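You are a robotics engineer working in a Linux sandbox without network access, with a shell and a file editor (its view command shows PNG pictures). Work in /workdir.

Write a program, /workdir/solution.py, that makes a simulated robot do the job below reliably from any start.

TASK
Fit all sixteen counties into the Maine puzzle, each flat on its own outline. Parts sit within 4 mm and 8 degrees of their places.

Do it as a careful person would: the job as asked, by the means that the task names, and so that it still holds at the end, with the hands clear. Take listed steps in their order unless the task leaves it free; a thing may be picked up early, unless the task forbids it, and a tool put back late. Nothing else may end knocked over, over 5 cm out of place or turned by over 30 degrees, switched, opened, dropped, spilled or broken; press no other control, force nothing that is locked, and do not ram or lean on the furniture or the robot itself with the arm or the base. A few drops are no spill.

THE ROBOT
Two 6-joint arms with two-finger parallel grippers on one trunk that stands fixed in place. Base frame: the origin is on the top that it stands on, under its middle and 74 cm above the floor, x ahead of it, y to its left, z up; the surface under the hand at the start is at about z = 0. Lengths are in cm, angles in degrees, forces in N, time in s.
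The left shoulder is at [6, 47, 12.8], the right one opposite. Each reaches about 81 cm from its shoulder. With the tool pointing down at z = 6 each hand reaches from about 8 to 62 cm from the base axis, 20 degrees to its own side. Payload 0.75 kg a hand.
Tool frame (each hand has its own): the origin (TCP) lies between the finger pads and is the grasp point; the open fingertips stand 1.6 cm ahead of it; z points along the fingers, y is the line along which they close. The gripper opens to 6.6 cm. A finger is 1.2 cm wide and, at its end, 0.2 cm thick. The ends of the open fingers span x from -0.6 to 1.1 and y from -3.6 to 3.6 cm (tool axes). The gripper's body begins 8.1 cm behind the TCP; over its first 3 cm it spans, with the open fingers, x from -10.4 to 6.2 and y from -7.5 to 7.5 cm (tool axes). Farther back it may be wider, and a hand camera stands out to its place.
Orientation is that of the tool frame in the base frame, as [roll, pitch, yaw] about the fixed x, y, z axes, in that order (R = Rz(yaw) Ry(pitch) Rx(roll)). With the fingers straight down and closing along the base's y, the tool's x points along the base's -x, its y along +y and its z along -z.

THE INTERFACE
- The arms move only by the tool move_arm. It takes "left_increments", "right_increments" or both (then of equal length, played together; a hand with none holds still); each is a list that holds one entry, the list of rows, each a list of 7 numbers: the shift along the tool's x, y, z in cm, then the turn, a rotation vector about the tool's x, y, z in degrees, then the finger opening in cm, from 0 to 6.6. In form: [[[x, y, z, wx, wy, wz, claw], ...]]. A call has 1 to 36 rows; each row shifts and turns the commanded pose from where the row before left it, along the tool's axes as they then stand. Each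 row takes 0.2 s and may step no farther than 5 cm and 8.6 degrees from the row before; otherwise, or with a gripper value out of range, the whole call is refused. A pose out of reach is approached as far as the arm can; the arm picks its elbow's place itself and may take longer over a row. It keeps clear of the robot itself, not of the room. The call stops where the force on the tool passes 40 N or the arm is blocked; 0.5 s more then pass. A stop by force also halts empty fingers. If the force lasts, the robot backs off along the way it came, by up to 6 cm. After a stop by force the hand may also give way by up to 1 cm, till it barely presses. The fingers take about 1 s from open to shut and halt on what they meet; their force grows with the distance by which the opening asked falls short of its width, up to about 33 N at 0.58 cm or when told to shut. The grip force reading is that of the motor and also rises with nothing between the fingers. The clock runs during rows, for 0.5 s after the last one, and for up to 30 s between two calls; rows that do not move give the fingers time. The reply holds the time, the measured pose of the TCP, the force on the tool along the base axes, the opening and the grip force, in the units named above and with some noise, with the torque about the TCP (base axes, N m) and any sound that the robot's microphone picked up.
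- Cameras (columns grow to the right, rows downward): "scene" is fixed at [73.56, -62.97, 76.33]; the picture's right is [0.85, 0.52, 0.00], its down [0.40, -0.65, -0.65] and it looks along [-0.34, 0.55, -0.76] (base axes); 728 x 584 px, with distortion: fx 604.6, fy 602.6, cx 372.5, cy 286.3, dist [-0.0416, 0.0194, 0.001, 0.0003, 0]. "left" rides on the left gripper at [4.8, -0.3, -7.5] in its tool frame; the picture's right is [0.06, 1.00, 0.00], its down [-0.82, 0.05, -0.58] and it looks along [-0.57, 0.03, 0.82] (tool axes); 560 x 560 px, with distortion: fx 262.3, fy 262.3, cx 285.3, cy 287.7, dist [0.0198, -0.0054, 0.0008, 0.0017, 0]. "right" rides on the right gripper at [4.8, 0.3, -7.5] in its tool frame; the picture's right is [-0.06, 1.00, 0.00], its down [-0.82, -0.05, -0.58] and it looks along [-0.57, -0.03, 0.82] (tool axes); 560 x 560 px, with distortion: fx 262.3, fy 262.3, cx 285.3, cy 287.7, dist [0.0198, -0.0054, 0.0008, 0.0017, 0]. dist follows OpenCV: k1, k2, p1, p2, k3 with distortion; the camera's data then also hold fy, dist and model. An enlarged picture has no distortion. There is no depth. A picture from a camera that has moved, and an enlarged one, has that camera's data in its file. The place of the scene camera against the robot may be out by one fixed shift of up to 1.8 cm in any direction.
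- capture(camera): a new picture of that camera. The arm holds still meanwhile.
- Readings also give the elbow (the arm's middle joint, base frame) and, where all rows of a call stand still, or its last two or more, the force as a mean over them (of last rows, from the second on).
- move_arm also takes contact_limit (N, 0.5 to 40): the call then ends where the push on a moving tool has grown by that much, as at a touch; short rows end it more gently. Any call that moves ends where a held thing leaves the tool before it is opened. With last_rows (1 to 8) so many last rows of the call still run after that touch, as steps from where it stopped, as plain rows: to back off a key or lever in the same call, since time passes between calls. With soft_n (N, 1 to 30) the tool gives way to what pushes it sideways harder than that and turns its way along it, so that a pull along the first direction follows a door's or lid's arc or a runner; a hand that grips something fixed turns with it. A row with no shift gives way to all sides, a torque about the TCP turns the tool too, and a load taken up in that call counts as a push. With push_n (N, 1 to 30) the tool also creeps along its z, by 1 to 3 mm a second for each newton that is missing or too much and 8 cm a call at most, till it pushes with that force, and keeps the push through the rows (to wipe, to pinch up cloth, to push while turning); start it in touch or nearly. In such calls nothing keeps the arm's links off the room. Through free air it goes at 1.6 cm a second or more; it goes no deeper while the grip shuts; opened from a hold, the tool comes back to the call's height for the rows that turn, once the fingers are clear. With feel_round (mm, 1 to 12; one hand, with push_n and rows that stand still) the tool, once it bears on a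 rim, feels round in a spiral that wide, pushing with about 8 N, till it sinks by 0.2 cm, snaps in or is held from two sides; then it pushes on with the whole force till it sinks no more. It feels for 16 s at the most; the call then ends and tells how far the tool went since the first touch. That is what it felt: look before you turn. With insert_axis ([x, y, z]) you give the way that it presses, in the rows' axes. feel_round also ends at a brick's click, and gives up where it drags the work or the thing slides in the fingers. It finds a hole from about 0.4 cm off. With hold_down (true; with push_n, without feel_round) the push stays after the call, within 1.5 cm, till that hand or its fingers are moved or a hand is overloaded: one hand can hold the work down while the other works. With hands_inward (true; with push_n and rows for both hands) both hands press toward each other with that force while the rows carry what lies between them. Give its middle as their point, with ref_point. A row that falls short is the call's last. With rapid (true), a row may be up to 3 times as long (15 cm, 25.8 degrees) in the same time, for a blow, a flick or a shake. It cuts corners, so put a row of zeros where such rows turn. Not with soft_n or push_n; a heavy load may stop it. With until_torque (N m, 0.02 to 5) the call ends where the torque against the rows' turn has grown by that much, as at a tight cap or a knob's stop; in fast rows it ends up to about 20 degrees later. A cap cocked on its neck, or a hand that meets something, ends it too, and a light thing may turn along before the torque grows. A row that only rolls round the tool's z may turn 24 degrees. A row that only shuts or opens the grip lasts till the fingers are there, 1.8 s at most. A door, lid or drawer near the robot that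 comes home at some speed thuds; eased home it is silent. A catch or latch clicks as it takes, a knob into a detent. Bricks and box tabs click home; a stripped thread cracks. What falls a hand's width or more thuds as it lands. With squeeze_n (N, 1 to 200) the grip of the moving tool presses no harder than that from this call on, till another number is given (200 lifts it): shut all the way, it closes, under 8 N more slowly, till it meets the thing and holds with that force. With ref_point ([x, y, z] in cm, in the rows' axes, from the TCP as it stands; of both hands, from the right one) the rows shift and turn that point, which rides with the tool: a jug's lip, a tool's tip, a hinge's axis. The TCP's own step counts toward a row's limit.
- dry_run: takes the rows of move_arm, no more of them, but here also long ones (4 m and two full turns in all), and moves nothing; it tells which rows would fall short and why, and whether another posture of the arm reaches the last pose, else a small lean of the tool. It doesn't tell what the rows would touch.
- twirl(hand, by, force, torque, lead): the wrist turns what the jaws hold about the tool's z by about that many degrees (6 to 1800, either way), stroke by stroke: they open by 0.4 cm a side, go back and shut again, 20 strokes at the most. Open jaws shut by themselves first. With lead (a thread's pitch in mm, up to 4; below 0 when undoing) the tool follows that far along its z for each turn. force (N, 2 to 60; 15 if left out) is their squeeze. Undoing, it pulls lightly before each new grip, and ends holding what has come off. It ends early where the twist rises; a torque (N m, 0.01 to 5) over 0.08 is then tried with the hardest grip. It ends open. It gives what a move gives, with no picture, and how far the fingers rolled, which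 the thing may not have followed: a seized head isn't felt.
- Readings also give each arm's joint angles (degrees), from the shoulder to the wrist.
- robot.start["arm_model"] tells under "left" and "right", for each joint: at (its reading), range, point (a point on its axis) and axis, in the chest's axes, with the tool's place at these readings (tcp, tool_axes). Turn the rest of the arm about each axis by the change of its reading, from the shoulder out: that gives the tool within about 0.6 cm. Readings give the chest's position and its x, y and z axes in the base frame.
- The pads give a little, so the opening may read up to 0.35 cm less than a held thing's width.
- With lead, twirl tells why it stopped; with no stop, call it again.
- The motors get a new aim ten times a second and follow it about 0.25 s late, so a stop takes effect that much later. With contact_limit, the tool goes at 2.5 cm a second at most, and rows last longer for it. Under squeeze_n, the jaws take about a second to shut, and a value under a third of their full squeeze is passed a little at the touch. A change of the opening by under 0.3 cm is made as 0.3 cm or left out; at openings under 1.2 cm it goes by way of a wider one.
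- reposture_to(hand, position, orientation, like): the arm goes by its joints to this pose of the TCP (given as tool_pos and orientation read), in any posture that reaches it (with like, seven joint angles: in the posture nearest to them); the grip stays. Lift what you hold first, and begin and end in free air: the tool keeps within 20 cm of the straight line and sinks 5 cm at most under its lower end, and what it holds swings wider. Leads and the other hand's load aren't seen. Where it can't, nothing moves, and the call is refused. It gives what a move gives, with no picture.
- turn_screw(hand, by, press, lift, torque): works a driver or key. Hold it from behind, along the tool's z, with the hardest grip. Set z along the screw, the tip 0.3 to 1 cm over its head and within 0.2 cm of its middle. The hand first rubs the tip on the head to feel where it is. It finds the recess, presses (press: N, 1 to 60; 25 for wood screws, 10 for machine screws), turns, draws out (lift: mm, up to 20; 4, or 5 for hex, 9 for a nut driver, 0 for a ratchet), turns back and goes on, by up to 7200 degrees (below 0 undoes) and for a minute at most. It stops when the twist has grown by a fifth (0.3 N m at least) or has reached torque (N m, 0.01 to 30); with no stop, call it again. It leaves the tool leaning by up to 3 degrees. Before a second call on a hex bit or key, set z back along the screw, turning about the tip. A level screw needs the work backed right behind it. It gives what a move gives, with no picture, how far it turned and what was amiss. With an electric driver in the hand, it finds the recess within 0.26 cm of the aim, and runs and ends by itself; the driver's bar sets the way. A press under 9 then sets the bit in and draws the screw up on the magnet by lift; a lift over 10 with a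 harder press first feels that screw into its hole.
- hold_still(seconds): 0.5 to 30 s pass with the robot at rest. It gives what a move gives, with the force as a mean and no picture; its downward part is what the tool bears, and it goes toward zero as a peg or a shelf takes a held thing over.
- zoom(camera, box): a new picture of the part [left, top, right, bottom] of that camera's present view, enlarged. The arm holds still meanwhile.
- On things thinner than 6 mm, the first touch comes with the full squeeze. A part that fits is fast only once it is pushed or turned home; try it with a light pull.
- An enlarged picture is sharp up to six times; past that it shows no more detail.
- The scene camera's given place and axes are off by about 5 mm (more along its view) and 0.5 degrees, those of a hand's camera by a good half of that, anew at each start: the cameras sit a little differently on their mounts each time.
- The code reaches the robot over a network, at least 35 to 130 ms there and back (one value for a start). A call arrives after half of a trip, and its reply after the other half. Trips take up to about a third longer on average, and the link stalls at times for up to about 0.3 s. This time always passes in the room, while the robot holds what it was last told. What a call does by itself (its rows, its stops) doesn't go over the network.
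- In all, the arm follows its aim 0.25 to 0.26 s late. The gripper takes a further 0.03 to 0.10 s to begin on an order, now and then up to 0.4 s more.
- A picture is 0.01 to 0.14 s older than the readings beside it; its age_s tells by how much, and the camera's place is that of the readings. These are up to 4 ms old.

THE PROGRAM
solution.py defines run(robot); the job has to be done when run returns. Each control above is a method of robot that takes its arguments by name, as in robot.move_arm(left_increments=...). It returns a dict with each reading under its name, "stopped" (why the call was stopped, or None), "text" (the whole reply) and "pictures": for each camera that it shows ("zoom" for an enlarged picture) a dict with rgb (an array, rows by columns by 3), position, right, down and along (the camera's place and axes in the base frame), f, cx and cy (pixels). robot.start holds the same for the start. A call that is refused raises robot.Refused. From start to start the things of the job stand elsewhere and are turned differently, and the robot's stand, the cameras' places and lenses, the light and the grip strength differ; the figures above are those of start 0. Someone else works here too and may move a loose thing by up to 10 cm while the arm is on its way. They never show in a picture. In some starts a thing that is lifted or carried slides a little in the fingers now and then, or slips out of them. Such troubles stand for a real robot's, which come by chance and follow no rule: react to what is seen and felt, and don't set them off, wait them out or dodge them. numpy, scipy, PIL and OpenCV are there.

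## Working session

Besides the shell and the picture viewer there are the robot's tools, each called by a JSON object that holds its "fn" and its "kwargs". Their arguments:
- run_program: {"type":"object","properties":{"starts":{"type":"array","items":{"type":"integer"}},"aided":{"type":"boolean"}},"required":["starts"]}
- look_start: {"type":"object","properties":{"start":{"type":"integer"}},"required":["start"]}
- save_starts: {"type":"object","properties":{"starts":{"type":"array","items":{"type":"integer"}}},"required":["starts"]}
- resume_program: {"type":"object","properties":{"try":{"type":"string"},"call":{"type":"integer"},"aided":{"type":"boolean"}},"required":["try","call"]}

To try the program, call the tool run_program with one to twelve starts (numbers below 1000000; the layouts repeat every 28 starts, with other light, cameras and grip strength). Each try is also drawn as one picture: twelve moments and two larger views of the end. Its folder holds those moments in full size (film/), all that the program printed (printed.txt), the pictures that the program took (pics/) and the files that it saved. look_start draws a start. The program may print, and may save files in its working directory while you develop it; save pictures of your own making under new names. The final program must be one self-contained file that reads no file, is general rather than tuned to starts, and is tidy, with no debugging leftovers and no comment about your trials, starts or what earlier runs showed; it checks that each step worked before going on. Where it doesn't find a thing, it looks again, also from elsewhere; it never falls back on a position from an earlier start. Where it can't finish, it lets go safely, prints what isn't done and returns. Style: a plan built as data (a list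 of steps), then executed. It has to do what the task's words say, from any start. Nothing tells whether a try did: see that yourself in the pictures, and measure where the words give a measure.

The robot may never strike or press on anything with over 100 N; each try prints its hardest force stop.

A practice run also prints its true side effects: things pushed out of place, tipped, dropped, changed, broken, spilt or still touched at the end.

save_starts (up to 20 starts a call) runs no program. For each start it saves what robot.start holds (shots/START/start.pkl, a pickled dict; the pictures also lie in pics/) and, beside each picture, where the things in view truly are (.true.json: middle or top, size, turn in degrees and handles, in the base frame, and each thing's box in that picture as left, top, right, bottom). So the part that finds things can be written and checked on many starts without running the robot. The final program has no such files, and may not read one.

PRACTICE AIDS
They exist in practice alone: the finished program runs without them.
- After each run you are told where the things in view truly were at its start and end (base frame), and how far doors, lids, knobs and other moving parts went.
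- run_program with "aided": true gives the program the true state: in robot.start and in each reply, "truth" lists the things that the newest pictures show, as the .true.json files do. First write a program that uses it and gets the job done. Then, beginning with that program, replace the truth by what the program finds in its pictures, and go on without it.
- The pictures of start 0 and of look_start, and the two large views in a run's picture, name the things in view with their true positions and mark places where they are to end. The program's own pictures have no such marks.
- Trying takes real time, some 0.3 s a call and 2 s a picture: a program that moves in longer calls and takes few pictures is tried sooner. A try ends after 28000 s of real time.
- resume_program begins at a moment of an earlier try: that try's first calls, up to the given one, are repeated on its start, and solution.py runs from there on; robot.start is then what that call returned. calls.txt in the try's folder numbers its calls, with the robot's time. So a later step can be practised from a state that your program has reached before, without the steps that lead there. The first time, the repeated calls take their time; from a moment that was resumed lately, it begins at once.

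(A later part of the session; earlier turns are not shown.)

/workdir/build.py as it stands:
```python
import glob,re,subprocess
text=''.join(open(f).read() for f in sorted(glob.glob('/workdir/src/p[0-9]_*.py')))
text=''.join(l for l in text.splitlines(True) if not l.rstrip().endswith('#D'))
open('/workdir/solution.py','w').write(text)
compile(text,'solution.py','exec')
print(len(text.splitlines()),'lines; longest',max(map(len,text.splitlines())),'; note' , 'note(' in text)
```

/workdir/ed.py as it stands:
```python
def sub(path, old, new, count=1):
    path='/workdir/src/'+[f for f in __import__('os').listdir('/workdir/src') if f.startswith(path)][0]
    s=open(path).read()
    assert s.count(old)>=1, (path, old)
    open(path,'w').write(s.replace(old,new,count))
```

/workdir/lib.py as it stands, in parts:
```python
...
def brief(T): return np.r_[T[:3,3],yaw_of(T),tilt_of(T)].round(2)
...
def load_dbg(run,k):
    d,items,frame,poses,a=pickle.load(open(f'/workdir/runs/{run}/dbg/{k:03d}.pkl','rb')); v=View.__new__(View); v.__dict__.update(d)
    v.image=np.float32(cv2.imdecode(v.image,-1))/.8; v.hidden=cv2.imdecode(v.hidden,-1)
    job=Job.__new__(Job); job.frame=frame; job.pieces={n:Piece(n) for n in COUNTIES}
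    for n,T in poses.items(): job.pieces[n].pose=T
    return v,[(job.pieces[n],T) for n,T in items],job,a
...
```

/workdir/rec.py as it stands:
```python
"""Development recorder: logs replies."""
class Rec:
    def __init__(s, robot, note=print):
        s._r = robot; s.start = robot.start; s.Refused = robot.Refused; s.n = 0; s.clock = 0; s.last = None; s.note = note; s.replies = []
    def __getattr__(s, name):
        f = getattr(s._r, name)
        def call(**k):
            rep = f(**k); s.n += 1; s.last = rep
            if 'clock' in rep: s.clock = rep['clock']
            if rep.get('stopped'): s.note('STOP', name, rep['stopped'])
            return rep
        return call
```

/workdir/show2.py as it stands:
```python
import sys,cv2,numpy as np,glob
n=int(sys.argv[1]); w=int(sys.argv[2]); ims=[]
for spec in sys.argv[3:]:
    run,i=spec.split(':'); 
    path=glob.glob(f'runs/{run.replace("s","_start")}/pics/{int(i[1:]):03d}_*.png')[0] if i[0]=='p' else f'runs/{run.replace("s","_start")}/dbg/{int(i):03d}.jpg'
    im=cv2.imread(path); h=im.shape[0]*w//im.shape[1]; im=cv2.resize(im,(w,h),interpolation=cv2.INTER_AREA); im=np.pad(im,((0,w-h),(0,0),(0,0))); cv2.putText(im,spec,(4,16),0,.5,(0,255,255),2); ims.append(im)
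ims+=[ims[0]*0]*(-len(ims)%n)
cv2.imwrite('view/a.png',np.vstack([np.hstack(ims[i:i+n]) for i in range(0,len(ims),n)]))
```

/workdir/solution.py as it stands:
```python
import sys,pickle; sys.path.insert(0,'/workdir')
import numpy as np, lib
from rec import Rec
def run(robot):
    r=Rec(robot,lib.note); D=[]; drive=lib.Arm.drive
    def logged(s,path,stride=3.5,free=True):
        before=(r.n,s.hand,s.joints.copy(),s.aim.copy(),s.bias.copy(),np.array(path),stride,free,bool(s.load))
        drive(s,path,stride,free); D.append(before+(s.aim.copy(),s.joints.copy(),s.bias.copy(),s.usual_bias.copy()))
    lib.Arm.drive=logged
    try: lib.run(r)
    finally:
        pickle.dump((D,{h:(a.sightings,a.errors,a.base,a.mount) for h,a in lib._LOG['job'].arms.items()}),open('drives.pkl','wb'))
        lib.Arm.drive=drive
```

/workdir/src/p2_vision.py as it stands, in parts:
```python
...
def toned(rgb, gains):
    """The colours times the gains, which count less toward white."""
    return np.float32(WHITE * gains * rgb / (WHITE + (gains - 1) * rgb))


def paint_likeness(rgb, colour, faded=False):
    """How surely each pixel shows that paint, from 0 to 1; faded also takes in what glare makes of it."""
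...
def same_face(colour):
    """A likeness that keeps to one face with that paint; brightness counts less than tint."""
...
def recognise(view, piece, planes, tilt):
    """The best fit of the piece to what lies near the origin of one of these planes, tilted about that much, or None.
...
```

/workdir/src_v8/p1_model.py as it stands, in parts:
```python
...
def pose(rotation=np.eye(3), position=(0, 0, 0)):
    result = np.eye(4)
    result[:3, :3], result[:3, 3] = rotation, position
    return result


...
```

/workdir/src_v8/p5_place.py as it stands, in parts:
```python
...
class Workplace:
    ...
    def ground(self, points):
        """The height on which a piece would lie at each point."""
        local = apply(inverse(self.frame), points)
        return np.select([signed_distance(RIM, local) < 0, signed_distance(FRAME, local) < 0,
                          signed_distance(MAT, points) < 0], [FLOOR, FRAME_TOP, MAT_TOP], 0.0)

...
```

{"fn": "run_program", "kwargs": {"starts": [1040]}}

```text
start 1040: the program ran to its end; ended at 2235 s after 1699 calls; force stops 0; side effects: none; picture: runs/042_start1040/film.png
truly, at the start (base frame, cm): puzzle frame middle [49.5, 7.0, 1.3], turned 90.0 degrees; aroostook piece middle [57.8, -22.0, 1.9], turned 76.0 degrees; somerset piece middle [53.4, 44.3, 1.9], turned 62.0 degrees; piscataquis piece middle [38.4, -15.4, 1.9], turned -127.0 degrees; penobscot piece middle [51.1, 27.9, 1.9], turned 114.0 degrees; washington piece middle [40.4, -26.6, 1.9], turned 125.0 degrees; oxford piece middle [42.0, 36.4, 1.9], turned 93.0 degrees; franklin piece middle [52.1, -33.0, 1.9], turned 64.0 degrees; hancock piece middle [36.3, 44.3, 1.9], turned -162.0 degrees; kennebec piece middle [62.2, -33.9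, 1.9], turned -164.0 degrees; waldo piece middle [18.9, 42.1, 1.3], turned 39.0 degrees; cumberland piece middle [53.1, -10.8, 1.9], turned 92.0 degrees; york piece middle [64.6, 38.1, 1.9], turned 16.0 degrees; androscoggin piece middle [60.7, -10.4, 1.9], turned 122.0 degrees; lincoln piece middle [65.2, 26.4, 1.9], turned -165.0 degrees; sagadahoc piece middle [43.0, -34.5, 1.9], turned 99.0 degrees
truly, at the end (base frame, cm): puzzle frame middle [49.6, 7.0, 1.3], turned 90.0 degrees; aroostook piece middle [41.0, 7.4, 2.6], turned 90.0 degrees; somerset piece middle [46.9, 2.3, 2.6], turned 90.0 degrees; piscataquis piece middle [45.7, 5.7, 2.6], turned 90.0 degrees; penobscot piece middle [47.6, 9.2, 2.6], turned 90.0 degrees; washington piece middle [25.7, -1.8, 1.3], turned 0.0 degrees; oxford piece middle [54.4, -2.1, 2.6], turned 90.0 degrees; franklin piece middle [51.0, 0.0, 2.6], turned 90.0 degrees; hancock piece middle [53.1, 10.8, 2.6], turned 90.0 degrees; kennebec piece middle [55.4, 3.4, 2.6], turned 90.0 degrees; waldo piece middle [54.5, 7.0, 2.6], turned 90.0 degrees; cumberland piece middle [60.1, 0.0, 2.6], turned 90.0 degrees; york piece middle [62.3, -1.6, 2.6], turned 90.0 degrees; androscoggin piece middle [56.7, 0.7, 2.6], turned 90.0 degrees; lincoln piece middle [58.7, 5.3, 3.0], turned 89.0 degrees; sagadahoc piece middle [59.6, 2.9, 2.6], turned 90.0 degrees
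fit Oxford: Oxford is not seen between the fingers
fit Oxford: Oxford is not seen between the fingers
fit Oxford: Oxford is gone
fit Lincoln: Lincoln is gone
fit Lincoln: Lincoln is gone
fit Lincoln: Lincoln is gone
fit Lincoln: Lincoln is gone
fit Lincoln: Lincoln is gone
fit Lincoln: Lincoln is gone
fit Aroostook: the piece slipped out
fit Washington: Washington is gone
fit Washington: Washington is gone
fit Washington: Washington is gone
fit Washington: Washington is gone
fit Lincoln: Lincoln is gone
fit Lincoln: Lincoln is gone
fit Lincoln: Lincoln is gone
fit Lincoln: Lincoln is gone
fit Washington: Washington is gone
fit Washington: Washington is gone
fit Washington: Washington is gone
fit Washington: Washington is gone
fit Lincoln: Lincoln is gone
fit Lincoln: no hand can take Knox where it lies
fit Lincoln: no hand can take Knox where it lies
fit Lincoln: no hand can take Knox where it lies
fit Knox: Lincoln is gone
fit Knox: Lincoln is gone
fit Knox: Lincoln is gone
fit Knox: Lincoln is gone
fit Washington: Washington is gone
fit Washington: Washington is gone
fit Washington: Washington is gone
fit Washington: Washington is gone
fit Lincoln: no hand can take Knox where it lies
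fit Lincoln: no hand can take Knox where it lies
fit Lincoln: no hand can take Knox where it lies
fit Lincoln: no hand can take Knox where it lies
fit Knox: Lincoln is gone
fit Knox: Lincoln is gone
fit Knox: Lincoln is gone
fit Knox: Lincoln is gone
fit Washington: Washington is gone
fit Washington: Washington is gone
fit Washington: Washington is gone
fit Washington: Washington is gone
Not in place: Lincoln, Knox, Washington
```

```bash
cd /workdir && grep -n -i -B3 "setback\|is gone\|not seen\|slipped" runs/042_start1040/log.txt | cut -c1-170 | head -90
```

```text
122-[139]    askew (41, 0.49, array([29.12,  7.31,  0.75,  4.13,  4.46])) 
123-[140]    e [ 0.23 0.17 -0.12 -0.09 0.09 0.1 ] 
124-[141] resight Oxford 18 0.22 [-0.05 -0.19 0.55 0.02 -0.15 -0.18]  <37>
125:[141] SETBACK fit Oxford Oxford is not seen between the fingers 
--
131-[147]    askew (46, 0.46, array([29.27,  7.37,  0.97,  3.01,  7.01])) 
132-[148]    e [-0.12 0.15 0.07 -0.07 -0.16 0.19] 
133-[149] resight Oxford 41 0.34 [-0.1 -0.14 0.38 0.02 -0.03 -0.06]  <39>
134:[149] SETBACK fit Oxford Oxford is not seen between the fingers 
--
136-[152] review York 0.97 0.99 rise 0.05 True [-1.16 -0.03 0. ] 
137-[152] ===== Oxford left lean 42 cost 5.2 False 
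138-[155] identify Oxford left None  <40>
139:[155] SETBACK fit Oxford Oxford is gone 
--
327-[309] identify Lincoln left (12, 0.19, array([ 18.61, -15.87,   0.6 , 106.4 ,   0.02]))  <90>
328-[309]    loose 24 0.36 [ 20.24 -15.1  0.63 -69.88  1.37] 
329-[309]    askew (21, 0.35, array([ 20.14, -15.1 ,   3.18,  86.12,   0.54])) 
330:[309] SETBACK fit Lincoln Lincoln is gone 
--
339-[321] identify Lincoln left (2, 0.03, array([ 19.43, -15.76,   0.6 , 102.69,   0.  ]))  <92>
340-[321]    loose 2 0.03 [ 19.43 -15.76  0.6 102.69  0. ] 
341-[321]    askew (22, 0.59, array([ 17.32, -18.68,   3.21,  91.51,   0.31])) 
342:[321] SETBACK fit Lincoln Lincoln is gone 
--
617-[539] identify Lincoln left (22, 0.36, array([ -1.3 , -10.02,   1.15, 122.26,   0.1 ]))  <154>
618-[539]    loose 23 0.38 [ -1.26 -9.98  1.15 121.86  1.47] 
619-[539]    askew (30, 0.49, array([-4.5 , -6.16,  2.66, -5.36, 14.31])) 
620:[539] SETBACK fit Lincoln Lincoln is gone 
--
645-[560] identify Lincoln left (0, 0.0, array([ 0.64, -7.75,  1.35,  0.  ,  0.  ]))  <161>
646-[560]    loose 22 0.47 [ -3.93  -6.19  0.72 -172.05  9.3 ] 
647-[560]    askew (24, 0.52, array([  -3.94,   -6.2 ,    0.89, -171.43,   15.87])) 
648:[560] SETBACK fit Lincoln Lincoln is gone 
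--
673-[581] identify Lincoln left (6, 0.19, array([ 0.3 , -6.92,  1.34,  2.53,  0.02]))  <168>
674-[581]    loose 22 0.49 [ -3.94  -6.14  0.73 -172.17  8.98] 
675-[581]    askew (22, 0.5, array([  -3.92,   -6.27,    0.91, -171.63,   15.7 ])) 
676:[581] SETBACK fit Lincoln Lincoln is gone 
--
701-[602] identify Lincoln left (27, 0.43, array([ -1.43, -10.13,   1.15, 123.74,   0.25]))  <175>
702-[602]    loose 27 0.43 [ -1.43 -10.13  1.15 123.74  0.25] 
703-[602]    askew (32, 0.53, array([ -1.29, -10.17,   1.63, -54.52,  18.81])) 
704:[602] SETBACK fit Lincoln Lincoln is gone 
--
714-[610] at grasp [ 0.41 0.22 -0.04 -0.15 0.01 -0.08] 
715-[611] width 0.96 
716-[612] STOP move_arm stopped in row 7 (right hand): the held thing left the tool; the commanded pose is now the measured one 
717:[612] SETBACK fit Aroostook the piece slipped out 
--
789-[683] identify Washington left (0, 0.0, array([ -8.98,  23.94,   0.  , -92.  ,   0.  ]))  <195>
790-[683]    loose 0 0.0 [ -8.98 23.94  0.  -92.   0. ] 
791-[683]    askew (47, 0.31, array([ -9.24,  24.07,   2.3 , -91.03,   3.24])) 
792:[683] SETBACK fit Washington Washington is gone 
--
834-[720] identify Washington left (1, 0.01, array([ -8.85,  23.88,   0.  , -86.68,   0.  ]))  <207>
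835-[720]    loose 1 0.01 [ -8.85 23.88  0.  -86.68  0. ] 
836-[720]    askew (7, 0.05, array([ -9.16,  24.3 ,   0.72, -90.9 ,   0.07])) 
837:[720] SETBACK fit Washington Washington is gone 
--
859-[740] identify Washington left (22, 0.12, array([ -8.61,  23.48,  -0.24, -75.36,   0.5 ]))  <211>
860-[740]    loose 22 0.12 [ -8.61 23.48 -0.24 -75.36  0.5 ] 
861-[740]    askew (38, 0.2, array([ -7.76,  23.78,   2.49, -89.94,   4.57])) 
862:[740] SETBACK fit Washington Washington is gone 
--
883-[760] identify Washington left (25, 0.13, array([ -8.7 ,  23.91,  -0.27, -79.95,   0.52]))  <215>
884-[760]    loose 44 0.24 [ -8.61 23.64 -0.3 -86.92  4.13] 
885-[760]    askew (47, 0.25, array([ -9.13,  23.07,   2.5 , -90.81,   1.01])) 
886:[760] SETBACK fit Washington Washington is gone 
--
1142-[956] identify Lincoln left (16, 0.36, array([-1.79, -8.6 ,  1.45, -0.64,  0.06]))  <272>
1143-[956]    loose 16 0.36 [-1.79 -8.6  1.45 -0.64 0.06] 
1144-[956]    askew (21, 0.49, array([  -4.1 ,   -6.22,    0.91, -169.92,   14.98])) 
1145:[956] SETBACK fit Lincoln Lincoln is gone 
--
1174-[982] identify Lincoln left (9, 0.13, array([-1.75, -9.41,  1.36,  4.33,  0.01]))  <279>
1175-[982]    loose 22 0.27 [ -3.86 -7.21  0.88 -99.23  9.08] 
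1176-[982]    askew (25, 0.36, array([-1.46, -9.21,  1.81,  4.49,  9.42])) 
1177:[982] SETBACK fit Lincoln Lincoln is gone 
--
1206-[1008] identify Lincoln left (17, 0.26, array([-1.65, -9.34,  1.35,  0.17,  0.02]))  <286>
1207-[1008]    loose 26 0.36 [-0.07 -8.19 1.3 86.49 11.2 ] 
1208-[1008]    askew (35, 0.47, array([  0.75,  -8.15,   2.38, 162.94,  19.16])) 
1209:[1008] SETBACK fit Lincoln Lincoln is gone 
--
1238-[1034] identify Lincoln left (0, 0.0, array([-1.71, -9.31,  1.35, -0.  ,  0.  ]))  <293>
1239-[1034]    loose 0 0.0 [-1.71 -9.31 1.35 -0.  0. ] 
1240-[1034]    askew (3, 0.09, array([ 0.1 , -7.22,  2.06,  3.53,  0.15])) 
1241:[1034] SETBACK fit Lincoln Lincoln is gone 
--
```

```bash
cd /workdir && python show2.py 3 420 042s1040:36 042s1040:37 042s1040:40 042s1040:90 042s1040:154 042s1040:195 042s1040:207 042s1040:272 042s1040:286
```

```text
(no output)
```

View /workdir/view/a.png

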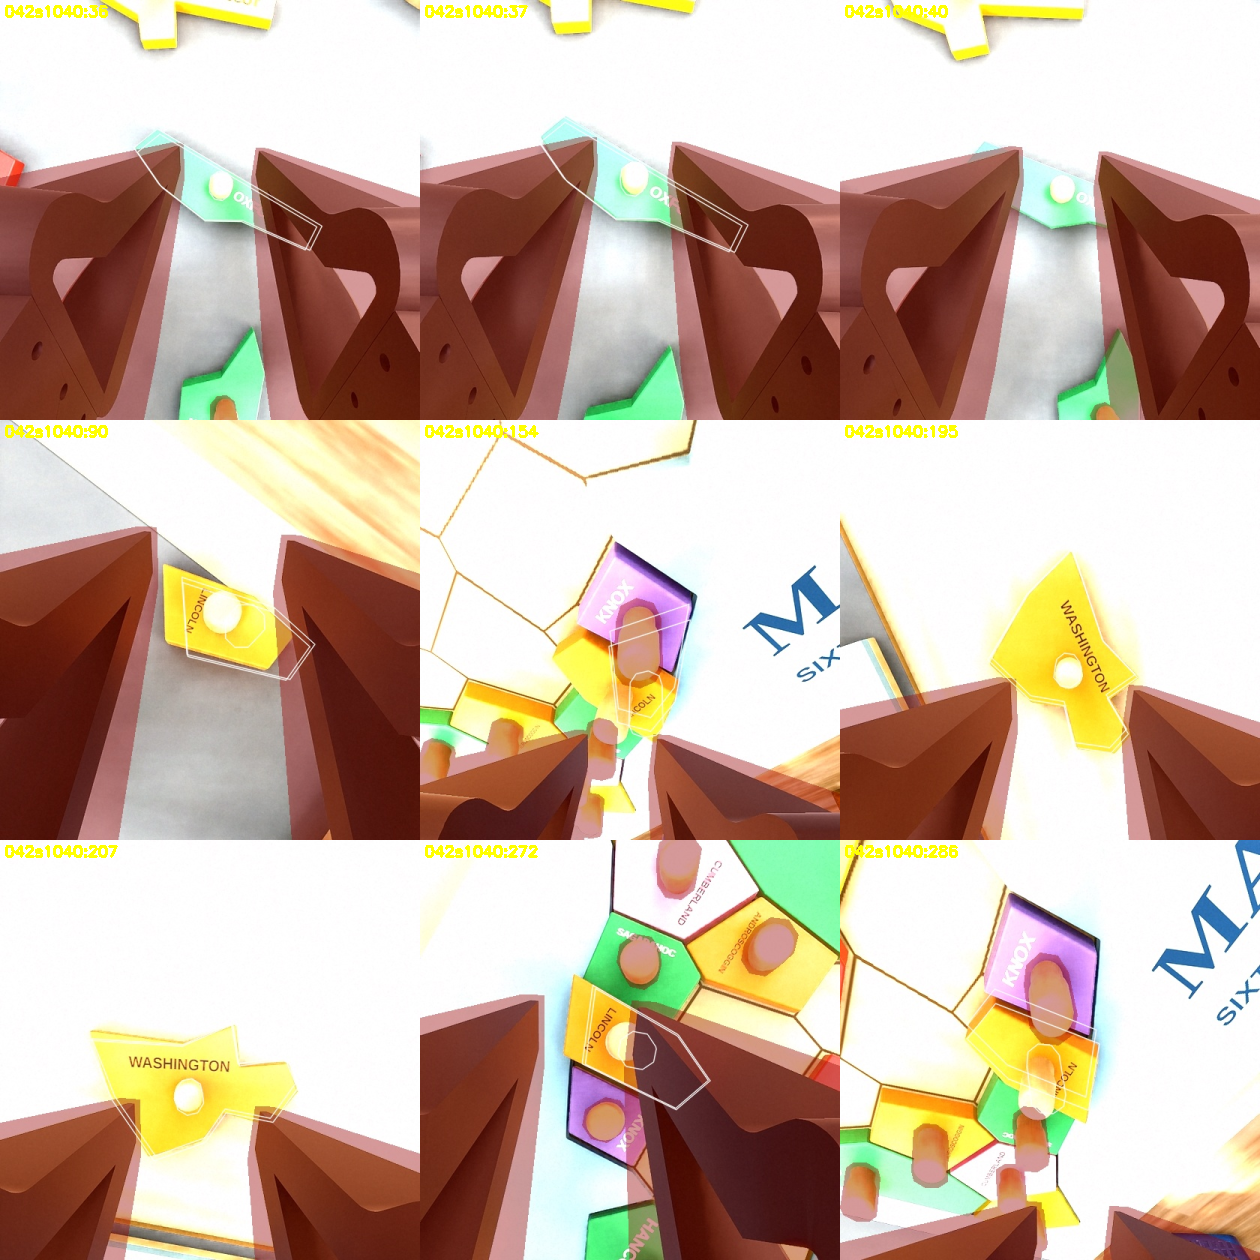

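```bash
cd /workdir && awk -F'[][]' '$2>=330 && $2<=538' runs/042_start1040/log.txt | grep -v "   e \[" | cut -c1-170 | head -120
```

```text
[330] identify Lincoln scene (83, 1.0, array([ 19.52, -15.76,   0.56, 104.75,   0.24]))  <93>
[330] ===== Lincoln left lean 35 cost 5.3 False 
[333] identify Lincoln left (38, 0.47, array([ 19.2 , -15.29,   0.62, 104.51,   0.17]))  <94>
[333]    loose 38 0.47 [ 19.25 -15.47  0.46 103.75  2.46] 
[333]    askew (44, 0.73, array([ 22.6 , -18.19,   1.79, -70.31,  18.42])) 
[336] resight Lincoln 43 0.53 [ 0.2  0.2 -0.3 -0.13 -0.02 -0.27]  <95>
[342] at grasp [-0.07 0.2  0.27 -0.  -0.08 -0.17] 
[343] width 0.96 
[345] resight Lincoln 17 0.29 [-0.11 -0.01 2.04 0.01 -0.06 0.03]  <96>
[346] track 550 1.0 [ 0. -0. -0.] 
[349] frame 243 1.0 [-0.03 -0.  -0.04] 
[350] camera 218 0.88 [ 0.14 -0.01 0.02 0.07 0.03 0.02] elbow 46 
[350] piece 2 90 0.68 vs goal [-0.18 -1.57 2.21 0.5  0.63 1.39] change [-0.54 -1.42 2.41 0.05 0.12 0.05]  <97>
[350]  <98>
[350] way in [0.3 0.5] 0.33 
[351] hover [ 1.12 1.29 -0.62 0.03 -0.05 0.04] 
[352] lowered [ 0.61 1.92 -0.28 -0.06 -0.15 0.46] 
[353] frame 198 1.0 [-0.01 -0.  -0.01] 
[354] camera 119 0.83 [-0.  -0.06 -0.08 0.01 -0.03 0.01] elbow 46 
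[354] piece 2 77 0.65 vs goal [-0.36 -1.95 0.72 0.4  0.7 -0.41] change [ 0.17 -0.06 0.46 0.01 0.04 -0.03]  <99>
[354]  <100>
[361] frame 185 1.0 [-0.04 -0.04 -0.09] 
[361]       flat Oxford 133 1.0 [ 0.12 -0.05 0.02] [ 0.04 -0.01 0.07] 
[361]       flat Cumberland 74 1.0 [-0.05 -0.13 -0.03] [-0.18 -0.11 0.06] 
[361]       flat Sagadahoc 47 1.0 [-0.45 -0.29 -0.05] [-0.35 -0.25 -0.02] 
[362] camera 135 0.8 [-0.04 0.02 0.05 0.01 0.04 -0.01] elbow 46 
[362] piece 2 82 0.67 vs goal [-2.27 -1.97 0.14 0.03 -0.08 0.16] change [ 1.35 -1.04 -0.11 0.02 0.07 0.03]  <101>
[362]  <102>
[369] frame 196 1.0 [-0. -0. -0.] 
[369]       flat Sagadahoc 50 1.02 [ 0.24 -0.02 0.07] [-0.11 -0.27 0.05] 
[370] camera 134 0.82 [ 0.3 -0.28 -0.54 0.04 -0.07 0.14] elbow 45 2 
[370] piece 2 80 0.66 vs goal [-2.17 -0.64 0.69 0.03 0.04 0.16] change [-1.34 0.88 0.62 0.09 -0.03 0.09]  <103>
[370]  <104>
[373] frame 204 1.0 [0.02 0.01 0.01] 
[374] camera 282 0.81 [-0.11 0.19 0.37 -0.05 0.06 -0.14] elbow 44 
[374] piece 2 99 0.66 vs goal [-8.08 -3.16 -0.53 0.11 -0.14 -0.05] change [-5.93 -2.47 -1.23 0.07 -0.17 -0.22]  <105>
[374]  <106>
[374] STEP fit Lincoln True 551 
[374] ===== Knox left lean 20 cost 5.2 [15. 12.  0.6 90.  0. ] 
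[378] identify Knox left (77, 1.0, array([  39.28,  -16.65,    0.7 , -141.11,    0.05]))  <107>
[378]    loose 77 1.0 [ 39.28 -16.65  0.7 -141.11  0.05] 
[380] resight Knox 76 1.0 [ 0.12 0.08 -0.15 -0.  -0.01 -0.02]  <108>
[385] at grasp [-0.03 0.19 0.28 0.07 -0.05 -0.03] 
[386] width 0.93 
[389] resight Knox 33 1.0 [-0.08 0.03 0.39 0.02 0.01 0. ]  <109>
[393] ===== Knox left lean 28 cost 2.1 False 
[397] identify Knox left (77, 1.0, array([15.08, 12.01,  0.75, 90.4 ,  0.01]))  <110>
[399] resight Knox 77 1.0 [ 0.02 0.  -0.03 0.01 0.  0.01]  <111>
[401] at grasp [-0.06 0.27 -0.33 0.01 0.09 0.1 ] 
[402] width 0.96 
[405] resight Knox 25 1.0 [ 0.02 -0.03 -0.2 -0.03 0.  -0.01]  <112>
[406] track 551 0.99 [ 0.01 -0.  0.03] 
[408] frame 251 1.0 [-0.02 0.  -0.03] 
[408]       flat Lincoln 46 0.67 [ 3.36 -0.07 0.21] [2.83 0.04 0.07] 
[409] camera 385 0.74 [-0.  -0.07 -0.16 -0.01 -0.01 0.07] elbow 49 3 
[409] piece 2 64 0.91 vs goal [-0.07 -0.26 0.07 0.06 0.17 1.25] change [-0.09 -0.02 0.01 0.01 -0.05 -0.03]  <113>
[409]  <114>
[409] way in [0.1 0.07] 0.06 
[423] hover [-0.51 0.92 0.21 0.12 0.09 -0.25] 
[424] lowered [-1.  1.2 -0.12 0.06 0.09 -0.21] 
[425] lowered [-1.39 1.41 0.21 0.04 -0.07 -0.01] 
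[426] frame 234 1.0 [-0.01 -0.  -0. ] 
[427] camera 328 0.7 [ 0.02 0.01 0.05 0.  -0.  -0.07] elbow 45 3 
[427] piece 2 57 0.93 vs goal [ 0.04 -0.82 -0.45 0.04 0.17 0.12] change [-1.35 0.56 -0.18 -0.01 0.03 -0.05]  <115>
[427]  <116>
[434] frame 229 1.0 [-0. -0. -0.] 
[435] camera 323 0.71 [-0.02 -0.  -0.03 -0.02 -0.01 0.01] elbow 43 3 
[435] piece 2 51 0.85 vs goal [-4.26 -0.66 1.94 -0.25 -0.12 0.22] change [-4.32 0.6  1.97 -0.01 -0.09 0.2 ]  <117>
[435]  <118>
[442] frame 229 1.0 [ 0. -0. -0.] 
[443] camera 307 0.68 [-0.06 0.17 0.23 -0.05 -0.04 0.01] elbow 41 3 
[443] piece 2 57 0.95 vs goal [-4.11 -1.15 -0.65 -0.1 -0.18 0.16] change [ 0.16 0.38 -0.89 -0.  -0.  -0.05]  <119>
[443]  <120>
[446] frame 243 1.0 [0. 0. 0.] 
[447] camera 458 0.79 [ 0.02 0.02 -0.12 0.01 0.06 -0.01] elbow 36 3 
[447] piece 2 82 0.92 vs goal [-5.01 -0.24 -0.48 -0.12 -0.15 0.12] change [-0.9  0.9  0.22 -0.02 0.04 -0.04]  <121>
[447]  <122>
[449] track 633 1.0 [0.02 0.  0.03] 
[450] review York 0.96 0.99 rise 0.05 True [ 0.26 -0.06 -0.09] 
[451] review Oxford 1.0 1.0 rise 0.06 True [ 0.  -0.07 0.02] 
[452] review Cumberland 1.0 1.0 rise 0.09 True [-0.23 -0.19 -0.04] 
[453] review Sagadahoc 1.0 1.0 rise 0.07 True [-0.73 -0.27 -0.08] 
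[454]       flat Lincoln 45 0.63 [ 0.07 0.  -0.02] [4.12 0.02 0.06] 
[454] review Lincoln 0.63 0.99 rise 0.66 False [-0.15 -0.24 -0.5 ] 
[454] ===== Lincoln left lean 28 cost 11.2 False 
[457] frame 197 1.0 [-0.01 0.  -0.03] 
[457]       flat Knox 31 0.69 [-0.2 -0.01 0.05] [-0.68 -0.13 -0.09] 
[458] camera 321 0.86 [-0.02 0.06 0.01 0.03 -0.03 0.02] elbow 42 
[458] piece 2 68 0.51 vs goal [-8.51 -3.41 -0.41 -0.2 -0.37 0.35] change [-0.29 0.06 -0.26 0.  0.  -0.01]  <123>
[458] piece 1 0 0.0 vs goal [-8.23 -3.45 -0.14 -0.21 -0.37 0.37] change [0. 0. 0. 0. 0. 0.]  <124>
[458]  <125>
[459] identify Lincoln left (20, 0.31, array([ -1.39, -10.01,   1.36, 131.04,   0.06]))  <126>
[459]    loose 24 0.38 [ -1.25 -9.92  1.2 126.25  1.94] 
[459]    askew (37, 0.55, array([ -1.98, -10.71,   1.28, 128.33,  18.74])) 
[459] second look Lincoln False 
[459] ===== Knox left lean 28 cost 3.5 False 
[463] frame 280 0.98 [-0.01 -0.01 -0.01] 
[464] camera 390 0.81 [ 0.07 0.12 -0.06 0.03 -0.02 0.03] elbow 44 
[464] piece 2 101 0.8 vs goal [-0.92 0.04 -0.85 -0.15 -0.1  0.02] change [-0.92 0.04 -0.17 -0.02 -0.01 0.02]  <127>
[464]  <128>
[467] frame 231 0.97 [-0. 0. -0.] 
[468] camera 183 0.74 [ 0.34 -0.52 -0.26 0.07 0.02 0.16] elbow 53 3 
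[468] piece 2 90 0.77 vs goal [ 0.12 -0.64 -0.41 -0.15 -0.06 -0.02] change [ 1.05 -0.68 0.43 0.  0.04 -0.03]  <129>
[468]  <130>
[469] at grasp [ 0.07 0.13 0.07 0.02 -0.06 -0.01] 
[470] width 0.93 
[471] frame 225 0.98 [-0. -0. 0.] 
[472] camera 169 0.86 [-0.09 0.3  0.36 -0.04 0.05 -0.1 ] elbow 53 
[472] piece 2 71 0.8 vs goal [-2.41 -0.77 1.08 -0.11 -0.07 0.1 ] change [-2.17 0.17 1.4  0.02 -0.06 0.01]  <131>
[472]  <132>
[475] frame 228 0.97 [ 0. -0. -0.] 
[476] camera 168 0.87 [-0.02 0.11 0.03 -0.02 0.02 -0.01] elbow 53 
[476] piece 2 75 0.83 vs goal [-2.67 -0.8  0.08 -0.08 -0.01 0.08] change [-0.08 0.6 -0.27 -0.05 -0.02 -0.04]  <133>
[476]  <134>
[481] frame 226 0.97 [ 0.  0.  -0.01] 
[482] camera 165 0.86 [ 0.07 0.06 -0.01 -0.01 -0.01 -0.01] elbow 53 
[482] piece 2 73 0.8 vs goal [-1.84 -0.87 -0.12 -0.05 0.01 0.09] change [ 0.97 0.31 -0.04 -0.03 0.  -0.04]  <135>
[482]  <136>
[485] frame 282 0.98 [ 0.  -0.  0.01] 
[486] camera 391 0.83 [-0.17 0.02 -0.02 -0.01 0.  -0.06] elbow 45 
```

```bash
cd /workdir && grep -n "paint_likeness\|same_face" src/*.py && PYTHONPATH=. python - <<'EOF'
from ed import sub
sub('p2','''def paint_likeness(rgb, colour, faded=False):''','''def paint_likeness(rgb, colour, leeway=0, faded=False):''')
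sub('p2','''(high - low) / 2 + 9 * faded''','''(high - low) / 2 + leeway + 9 * faded''')
sub('p2','''def same_face(colour):''','''def same_face(colour, leeway=0):''')
sub('p2','''paint_likeness(deep, colour, faded=True)''','''paint_likeness(deep, colour, leeway, faded=True)''')
sub('p2','''    """An undistorted picture and the pose of its camera (x right, y down, z along the view)."""
''','''    """An undistorted picture and the pose of its camera (x right, y down, z along the view).

    leeway tells how far the hues may be off, as they are in an overexposed picture.
    """
''')
sub('p2','''        self.image = toned(picture["rgb"], gains)
''','''        self.image = toned(picture["rgb"], gains)
        self.leeway = 22 * (np.mean(picture["rgb"].min(2) > 250) > 0.08)
''')
sub('p2','''reach, same_face(piece.colour))]''','''reach, same_face(piece.colour, view.leeway))]''')
sub('p2','''    paint = (paint_likeness(rgb, piece.colour) + paint_likeness(rgb, piece.colour, faded=True)) / 2''','''    paint = np.mean([paint_likeness(rgb, piece.colour, view.leeway, faded) for faded in (False, True)], 0)''')
sub('p2','''paint_likeness(face, piece.colour).mean()''','''paint_likeness(face, piece.colour, view.leeway).mean()''')
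EOF
sed -i 's/v=View.__new__(View); v.__dict__.update(d)$/v=View.__new__(View); v.__dict__.update(d); v.leeway=d.get("leeway",0)/' lib.py
cat > t85.py <<'EOF'
from lib import *
for k,name in ((36,'Oxford'),(40,'Oxford'),(90,'Lincoln'),(195,'Washington'),(207,'Washington'),(154,'Lincoln'),(286,'Lincoln')):
    v,items,job,a=load_dbg('042_start1040',k); p=job.pieces[name]; print(k,name,(v.image.min(2)>245).mean().round(2),end=' ')
    for v.leeway in (0,22):
        level=pose(position=[*p.pose[:2,3],job.ground(p.pose[:3,3])]); f=recognise(v,p,[level],1.2 if k not in (154,286) else 5); print(f and (f.count,round(f.share,2),brief(f.pose)),end=' ')
    print()
EOF
python t85.py; python t83.py 037_start1040 left | tail -3
```

```text
src/p2_vision.py:25:def paint_likeness(rgb, colour, faded=False):
src/p2_vision.py:37:    return lambda rgb, deep: paint_likeness(rgb, colour)
src/p2_vision.py:45:def same_face(colour):
src/p2_vision.py:52:        possible = (paint_likeness(deep, colour, faded=True) > 0.3) | (deep.min(-1) > 215)
src/p2_vision.py:235:    blue = frame_likeness(view, T) if reach > 0.5 else same_face("blue")
src/p2_vision.py:280:        return [match_edges(view, T, *edge, reach, same_face(piece.colour))]
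src/p2_vision.py:310:    paint = (paint_likeness(rgb, piece.colour) + paint_likeness(rgb, piece.colour, faded=True)) / 2
src/p2_vision.py:367:    return len(face) > 0 and paint_likeness(face, piece.colour).mean() > 0.05
src/p2_vision.py:376:    return np.mean(paint_likeness(knob, "wood") * (same_face(piece.colour)(knob, np.median(face, 0)[None]) < 0.6))
36 Oxford 0.36 (39, 0.48, array([29.17,  7.32,  0.86,  3.51,  0.71])) (79, 0.95, array([29.17,  7.31,  0.86,  3.12,  0.58])) 
40 Oxford 0.41 None (56, 0.81, array([29.13,  7.22,  0.63,  3.12,  0.69])) 
90 Lincoln 0.12 (8, 0.1, array([ 19.42, -15.56,   0.62, 103.14,   0.02])) (73, 0.99, array([ 19.3 , -15.7 ,   1.  , 104.37,   0.54])) 
195 Washington 0.6 (0, 0.0, array([ -8.98,  23.94,  -0.  , -92.  ,   0.  ])) (164, 1.0, array([ -8.91,  23.98,   0.11, -90.49,   0.5 ])) 
207 Washington 0.64 (1, 0.01, array([ -8.85,  23.89,   0.  , -86.69,   0.  ])) (146, 0.95, array([ -8.93,  23.99,   0.14, -90.86,   1.32])) 
154 Lincoln 0.59 (22, 0.37, array([ -1.26,  -9.98,   1.15, 121.99,   1.46])) (62, 1.0, array([-1.73, -9.38,  1.7 , -0.79,  8.64])) 
286 Lincoln 0.55 (21, 0.28, array([-0.13, -8.05,  1.35, 85.79,  1.17])) (71, 1.0, array([-1.71, -9.36,  1.74, -0.83,  8.65])) 
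7 0.76 183 [ 0.291 -0.365 -0.006  0.047  0.086 -0.095]
8 0.59 136 [ 0.801 -1.079  0.053  0.161  0.006  0.767]
[1.098 1.    1.023] [-1.486  0.369 -0.32   4.791 -0.398 -5.44  -0.303 -0.08   0.093 -0.296  0.415  0.237  0.203 -0.139 -0.068  0.202  0.243 -0.43 ]
```

{"fn": "run_program", "kwargs": {"starts": [1040,3001,3027,124]}}

```text
start 1040: the program ran to its end; ended at 1073 s after 829 calls; force stops 0; side effects: none; picture: runs/043_start1040/film.png
truly, at the start (base frame, cm): puzzle frame middle [49.5, 7.0, 1.3], turned 90.0 degrees; aroostook piece middle [57.8, -22.0, 1.9], turned 76.0 degrees; somerset piece middle [53.4, 44.3, 1.9], turned 62.0 degrees; piscataquis piece middle [38.4, -15.4, 1.9], turned -127.0 degrees; penobscot piece middle [51.1, 27.9, 1.9], turned 114.0 degrees; washington piece middle [40.4, -26.6, 1.9], turned 125.0 degrees; oxford piece middle [42.0, 36.4, 1.9], turned 93.0 degrees; franklin piece middle [52.1, -33.0, 1.9], turned 64.0 degrees; hancock piece middle [36.3, 44.3, 1.9], turned -162.0 degrees; kennebec piece middle [62.2, -33.9, 1.9], turned -164.0 degrees; waldo piece middle [18.9, 42.1, 1.3], turned 39.0 degrees; cumberland piece middle [53.1, -10.8, 1.9], turned 92.0 degrees; york piece middle [64.6, 38.1, 1.9], turned 16.0 degrees; androscoggin piece middle [60.7, -10.4, 1.9], turned 122.0 degrees; lincoln piece middle [65.2, 26.4, 1.9], turned -165.0 degrees; sagadahoc piece middle [43.0, -34.5, 1.9], turned 99.0 degrees
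truly, at the end (base frame, cm): puzzle frame middle [49.5, 7.0, 1.3], turned 90.0 degrees; aroostook piece middle [40.9, 7.5, 2.6], turned 90.0 degrees; somerset piece middle [46.9, 2.3, 2.6], turned 90.0 degrees; piscataquis piece middle [45.6, 5.8, 2.6], turned 90.0 degrees; penobscot piece middle [47.6, 9.3, 2.6], turned 90.0 degrees; washington piece middle [50.8, 14.5, 2.6], turned 90.0 degrees; oxford piece middle [54.4, -2.1, 2.6], turned 90.0 degrees; franklin piece middle [50.8, -0.1, 2.6], turned 91.0 degrees; hancock piece middle [53.1, 10.8, 2.6], turned 91.0 degrees; kennebec piece middle [55.4, 3.4, 2.6], turned 89.0 degrees; waldo piece middle [54.4, 7.0, 2.6], turned 90.0 degrees; cumberland piece middle [60.1, 0.2, 2.6], turned 90.0 degrees; york piece middle [62.2, -1.5, 2.6], turned 90.0 degrees; androscoggin piece middle [56.7, 0.7, 2.6], turned 88.0 degrees; lincoln piece middle [58.4, 5.6, 2.6], turned 90.0 degrees; sagadahoc piece middle [59.5, 3.2, 2.6], turned 90.0 degrees
fit Waldo: Waldo is gone
fit Kennebec: Kennebec is gone
All sixteen counties are in place.

start 3001: the program ran to its end; ended at 958 s after 742 calls; force stops 0; side effects: none; picture: runs/043_start3001/film.png
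truly, at the start (base frame, cm): puzzle frame middle [49.4, -2.3, 1.3], turned 91.0 degrees; aroostook piece middle [58.3, -31.1, 1.9], turned 77.0 degrees; somerset piece middle [50.1, 38.9, 1.9], turned 101.0 degrees; piscataquis piece middle [34.5, -22.5, 1.9], turned 103.0 degrees; penobscot piece middle [49.0, 24.9, 1.9], turned -75.0 degrees; washington piece middle [39.2, -32.6, 1.9], turned -169.0 degrees; oxford piece middle [17.1, 33.7, 1.3], turned -161.0 degrees; franklin piece middle [52.9, -42.2, 1.9], turned 65.0 degrees; hancock piece middle [38.2, 33.0, 1.9], turned 90.0 degrees; kennebec piece middle [63.3, -42.6, 1.9], turned -15.0 degrees; waldo piece middle [36.6, 27.0, 1.9], turned 17.0 degrees; cumberland piece middle [44.6, -20.1, 1.9], turned -149.0 degrees; york piece middle [59.6, 26.0, 1.9], turned 54.0 degrees; androscoggin piece middle [66.3, -19.0, 1.9], turned -180.0 degrees; lincoln piece middle [61.3, 19.6, 1.9], turned 76.0 degrees; sagadahoc piece middle [39.1, -43.4, 1.9], turned 96.0 degrees
truly, at the end (base frame, cm): puzzle frame middle [49.4, -2.2, 1.3], turned 91.0 degrees; aroostook piece middle [40.8, -1.9, 2.6], turned 91.0 degrees; somerset piece middle [46.9, -7.0, 2.6], turned 91.0 degrees; piscataquis piece middle [45.5, -3.5, 2.6], turned 91.0 degrees; penobscot piece middle [47.4, 0.0, 2.6], turned 91.0 degrees; washington piece middle [50.6, 5.3, 2.6], turned 91.0 degrees; oxford piece middle [54.6, -11.2, 2.6], turned 91.0 degrees; franklin piece middle [51.0, -9.3, 2.6], turned 91.0 degrees; hancock piece middle [52.9, 1.6, 2.6], turned 92.0 degrees; kennebec piece middle [55.3, -5.6, 2.6], turned 91.0 degrees; waldo piece middle [54.4, -2.1, 2.6], turned 92.0 degrees; cumberland piece middle [60.1, -8.8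, 2.6], turned 92.0 degrees; york piece middle [62.4, -10.4, 2.6], turned 91.0 degrees; androscoggin piece middle [56.8, -8.4, 2.6], turned 92.0 degrees; lincoln piece middle [58.3, -3.4, 2.6], turned 91.0 degrees; sagadahoc piece middle [59.4, -5.8, 2.6], turned 91.0 degrees
All sixteen counties are in place.

start 3027: the program ran to its end; ended at 923 s after 709 calls; force stops 0; side effects: none; picture: runs/043_start3027/film.png
truly, at the start (base frame, cm): puzzle frame middle [44.5, 2.0, 1.3], turned 90.0 degrees; aroostook piece middle [52.8, -27.0, 1.9], turned 76.0 degrees; somerset piece middle [48.2, 44.0, 1.9], turned -93.0 degrees; piscataquis piece middle [14.6, -23.0, 1.3], turned -50.0 degrees; penobscot piece middle [43.6, 26.7, 1.9], turned 77.0 degrees; washington piece middle [37.8, -23.0, 1.9], turned -176.0 degrees; oxford piece middle [34.0, 40.0, 1.9], turned 116.0 degrees; franklin piece middle [47.1, -38.0, 1.9], turned 64.0 degrees; hancock piece middle [26.3, 26.2, 1.7], turned -84.0 degrees; kennebec piece middle [57.6, -34.9, 1.9], turned 55.0 degrees; waldo piece middle [16.5, 30.6, 1.3], turned -62.0 degrees; cumberland piece middle [48.1, -15.8, 1.9], turned 92.0 degrees; york piece middle [60.8, 30.5, 1.9], turned -128.0 degrees; androscoggin piece middle [57.5, -15.8, 1.9], turned -77.0 degrees; lincoln piece middle [57.0, 19.3, 1.9], turned 110.0 degrees; sagadahoc piece middle [38.0, -39.5, 1.9], turned 99.0 degrees
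truly, at the end (base frame, cm): puzzle frame middle [44.5, 2.1, 1.3], turned 90.0 degrees; aroostook piece middle [35.9, 2.5, 2.6], turned 90.0 degrees; somerset piece middle [41.9, -2.6, 2.6], turned 90.0 degrees; piscataquis piece middle [40.7, 0.8, 2.6], turned 90.0 degrees; penobscot piece middle [42.6, 4.3, 2.6], turned 90.0 degrees; washington piece middle [45.8, 9.6, 2.6], turned 90.0 degrees; oxford piece middle [49.5, -7.0, 2.6], turned 90.0 degrees; franklin piece middle [46.0, -4.9, 2.6], turned 90.0 degrees; hancock piece middle [48.1, 5.8, 2.6], turned 90.0 degrees; kennebec piece middle [50.4, -1.5, 2.6], turned 90.0 degrees; waldo piece middle [49.5, 2.1, 2.6], turned 90.0 degrees; cumberland piece middle [55.1, -4.7, 2.6], turned 90.0 degrees; york piece middle [57.2, -6.5, 2.6], turned 90.0 degrees; androscoggin piece middle [51.7, -4.2, 2.6], turned 90.0 degrees; lincoln piece middle [53.5, 0.7, 2.6], turned 90.0 degrees; sagadahoc piece middle [54.5, -1.9, 2.6], turned 90.0 degrees
All sixteen counties are in place.

start 124: the program ran to its end; ended at 777 s after 658 calls; force stops 0; side effects: none; picture: runs/043_start124/film.png
truly, at the start (base frame, cm): puzzle frame middle [34.5, 2.0, 1.3], turned 90.0 degrees; aroostook piece middle [42.8, -27.0, 1.9], turned 76.0 degrees; somerset piece middle [38.4, 39.3, 1.9], turned 62.0 degrees; piscataquis piece middle [29.2, -21.6, 1.9], turned 21.0 degrees; penobscot piece middle [35.7, 23.5, 1.9], turned 157.0 degrees; washington piece middle [14.3, -20.8, 1.6], turned -141.0 degrees; oxford piece middle [17.4, 27.1, 1.9], turned -111.0 degrees; franklin piece middle [30.1, -35.8, 1.9], turned 15.0 degrees; hancock piece middle [23.4, 39.2, 1.9], turned 147.0 degrees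; kennebec piece middle [50.1, -38.8, 1.9], turned -95.0 degrees; waldo piece middle [25.9, 19.8, 1.9], turned -14.0 degrees; cumberland piece middle [39.5, -15.3, 1.9], turned -106.0 degrees; york piece middle [49.7, 30.3, 1.9], turned -145.0 degrees; androscoggin piece middle [36.0, -38.0, 1.9], turned -167.0 degrees; lincoln piece middle [46.5, 24.1, 1.9], turned 83.0 degrees; sagadahoc piece middle [23.7, -38.2, 1.9], turned -171.0 degrees
truly, at the end (base frame, cm): puzzle frame middle [34.5, 2.0, 1.3], turned 90.0 degrees; aroostook piece middle [25.9, 2.5, 2.6], turned 90.0 degrees; somerset piece middle [31.8, -2.7, 2.6], turned 90.0 degrees; piscataquis piece middle [30.6, 0.7, 2.6], turned 90.0 degrees; penobscot piece middle [32.5, 4.2, 2.6], turned 90.0 degrees; washington piece middle [35.8, 9.5, 2.6], turned 90.0 degrees; oxford piece middle [39.4, -7.1, 2.6], turned 90.0 degrees; franklin piece middle [35.9, -5.1, 2.6], turned 90.0 degrees; hancock piece middle [38.1, 5.8, 2.6], turned 90.0 degrees; kennebec piece middle [40.3, -1.5, 2.6], turned 90.0 degrees; waldo piece middle [39.3, 2.1, 2.6], turned 90.0 degrees; cumberland piece middle [45.0, -4.8, 2.6], turned 90.0 degrees; york piece middle [47.2, -6.5, 2.6], turned 90.0 degrees; androscoggin piece middle [41.7, -4.3, 2.6], turned 90.0 degrees; lincoln piece middle [43.4, 0.6, 2.6], turned 88.0 degrees; sagadahoc piece middle [44.3, -1.9, 2.6], turned 90.0 degrees
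All sixteen counties are in place.
```

```bash
cd /workdir && rm -rf src_v9 && cp -r src src_v9 && python build.py && python -m pyflakes solution.py 2>&1 | head; diff solution_v8.py solution.py; cp solution.py solution_v9.py; grep -l "slipped out" runs/*/printed.txt | while read f; do echo $f $(grep -c "slipped out" $f) $(tail -1 $f | cut -c1-60); done
```

```text
1691 lines; longest 120 ; note False
python3.13: No module named pyflakes
232c232
< WHITE = 350
---
> WHITE, BLEACHED = 350, 240
248c248
< def paint_likeness(rgb, colour, faded=False):
---
> def paint_likeness(rgb, colour, leeway=0, faded=False):
252c252
<     hue_margin = (high - low) / 2 + 9 * faded - np.abs(wrapped(hsv[..., 0] - (high + low) / 2))
---
>     hue_margin = (high - low) / 2 + leeway + 9 * faded - np.abs(wrapped(hsv[..., 0] - (high + low) / 2))
263c263,268
< def same_face(colour):
---
> def bleached(rgb, deep=None):
>     """A likeness that takes in what too much light has turned white."""
>     return ramp(rgb.min(-1) - BLEACHED, 10)
> 
> 
> def same_face(colour, leeway=0):
270c275
<         possible = (paint_likeness(deep, colour, faded=True) > 0.3) | (deep.min(-1) > 215)
---
>         possible = (paint_likeness(deep, colour, leeway, faded=True) > 0.3) | (deep.min(-1) > 215)
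277c282,285
<     """An undistorted picture and the pose of its camera (x right, y down, z along the view)."""
---
>     """An undistorted picture and the pose of its camera (x right, y down, z along the view).
> 
>     leeway tells how far the hues may be off, as they are in an overexposed picture.
>     """
280a289
>         self.leeway = 22 * (np.mean(picture["rgb"].min(2) > 250) > 0.08)
366c375
<         score = sharpness * 60 * on_wood
---
>         score = sharpness * 60 * np.maximum(on_wood, bleached(inner) * bleached(outer))
434a444,451
> BLUE_SPOTS = BOARD[(signed_distance(FRAME, BOARD) < -1) & (signed_distance(RIM, BOARD) > 1)] + FRAME_TOP * UP
> 
> 
> def frame_likeness(view, T):
>     """The likeness that takes in the frame at T: blue, unless most of it is bleached."""
>     pixels = view.project(apply(T, BLUE_SPOTS))[None]
>     colours = view.colours(pixels)[view.shows(pixels)]
>     return bleached if bleached(colours).sum() > 0.6 * len(colours) else painted("blue")
445c462
<     blue = painted("blue") if reach > 0.5 else same_face("blue")
---
>     blue = frame_likeness(view, T) if reach > 0.5 else same_face("blue")
490c507
<         return [match_edges(view, T, *edge, reach, same_face(piece.colour))]
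---
>         return [match_edges(view, T, *edge, reach, same_face(piece.colour, view.leeway))]
520c537
<     paint = (paint_likeness(rgb, piece.colour) + paint_likeness(rgb, piece.colour, faded=True)) / 2
---
>     paint = np.mean([paint_likeness(rgb, piece.colour, view.leeway, faded) for faded in (False, True)], 0)
577c594
<     return len(face) > 0 and paint_likeness(face, piece.colour).mean() > 0.05
---
>     return len(face) > 0 and paint_likeness(face, piece.colour, view.leeway).mean() > 0.05
1431,1433c1448,1451
<             reaches = (3, 2.2, 1.5, 1, 0.6, 0.35, 0.2, 0.12, 0.1)[0 if len(arm.sightings) < 3 else 2:]
<             fit = locate_camera([view], self.frame, [4] * 3 + [2] * 3, reaches)
<             if fit.good(0.8, 150):
---
>             reaches = (3, 2.2, 1.5, 1, 0.6, 0.35, 0.2, 0.12, 0.1)
>             fits = [locate_camera([view], self.frame, [4] * 3 + [2] * 3, reaches[first:]) for first in (0, 2, 5)]
>             fit = max(fits, key=lambda fit: fit.count)
>             if fit.good(0.75, 150):
runs/025_start1003/printed.txt 1 Not in place: Knox, Lincoln
runs/026_start1003/printed.txt 1 All sixteen counties are in place.
runs/042_start1040/printed.txt 1 Not in place: Lincoln, Knox, Washington
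```

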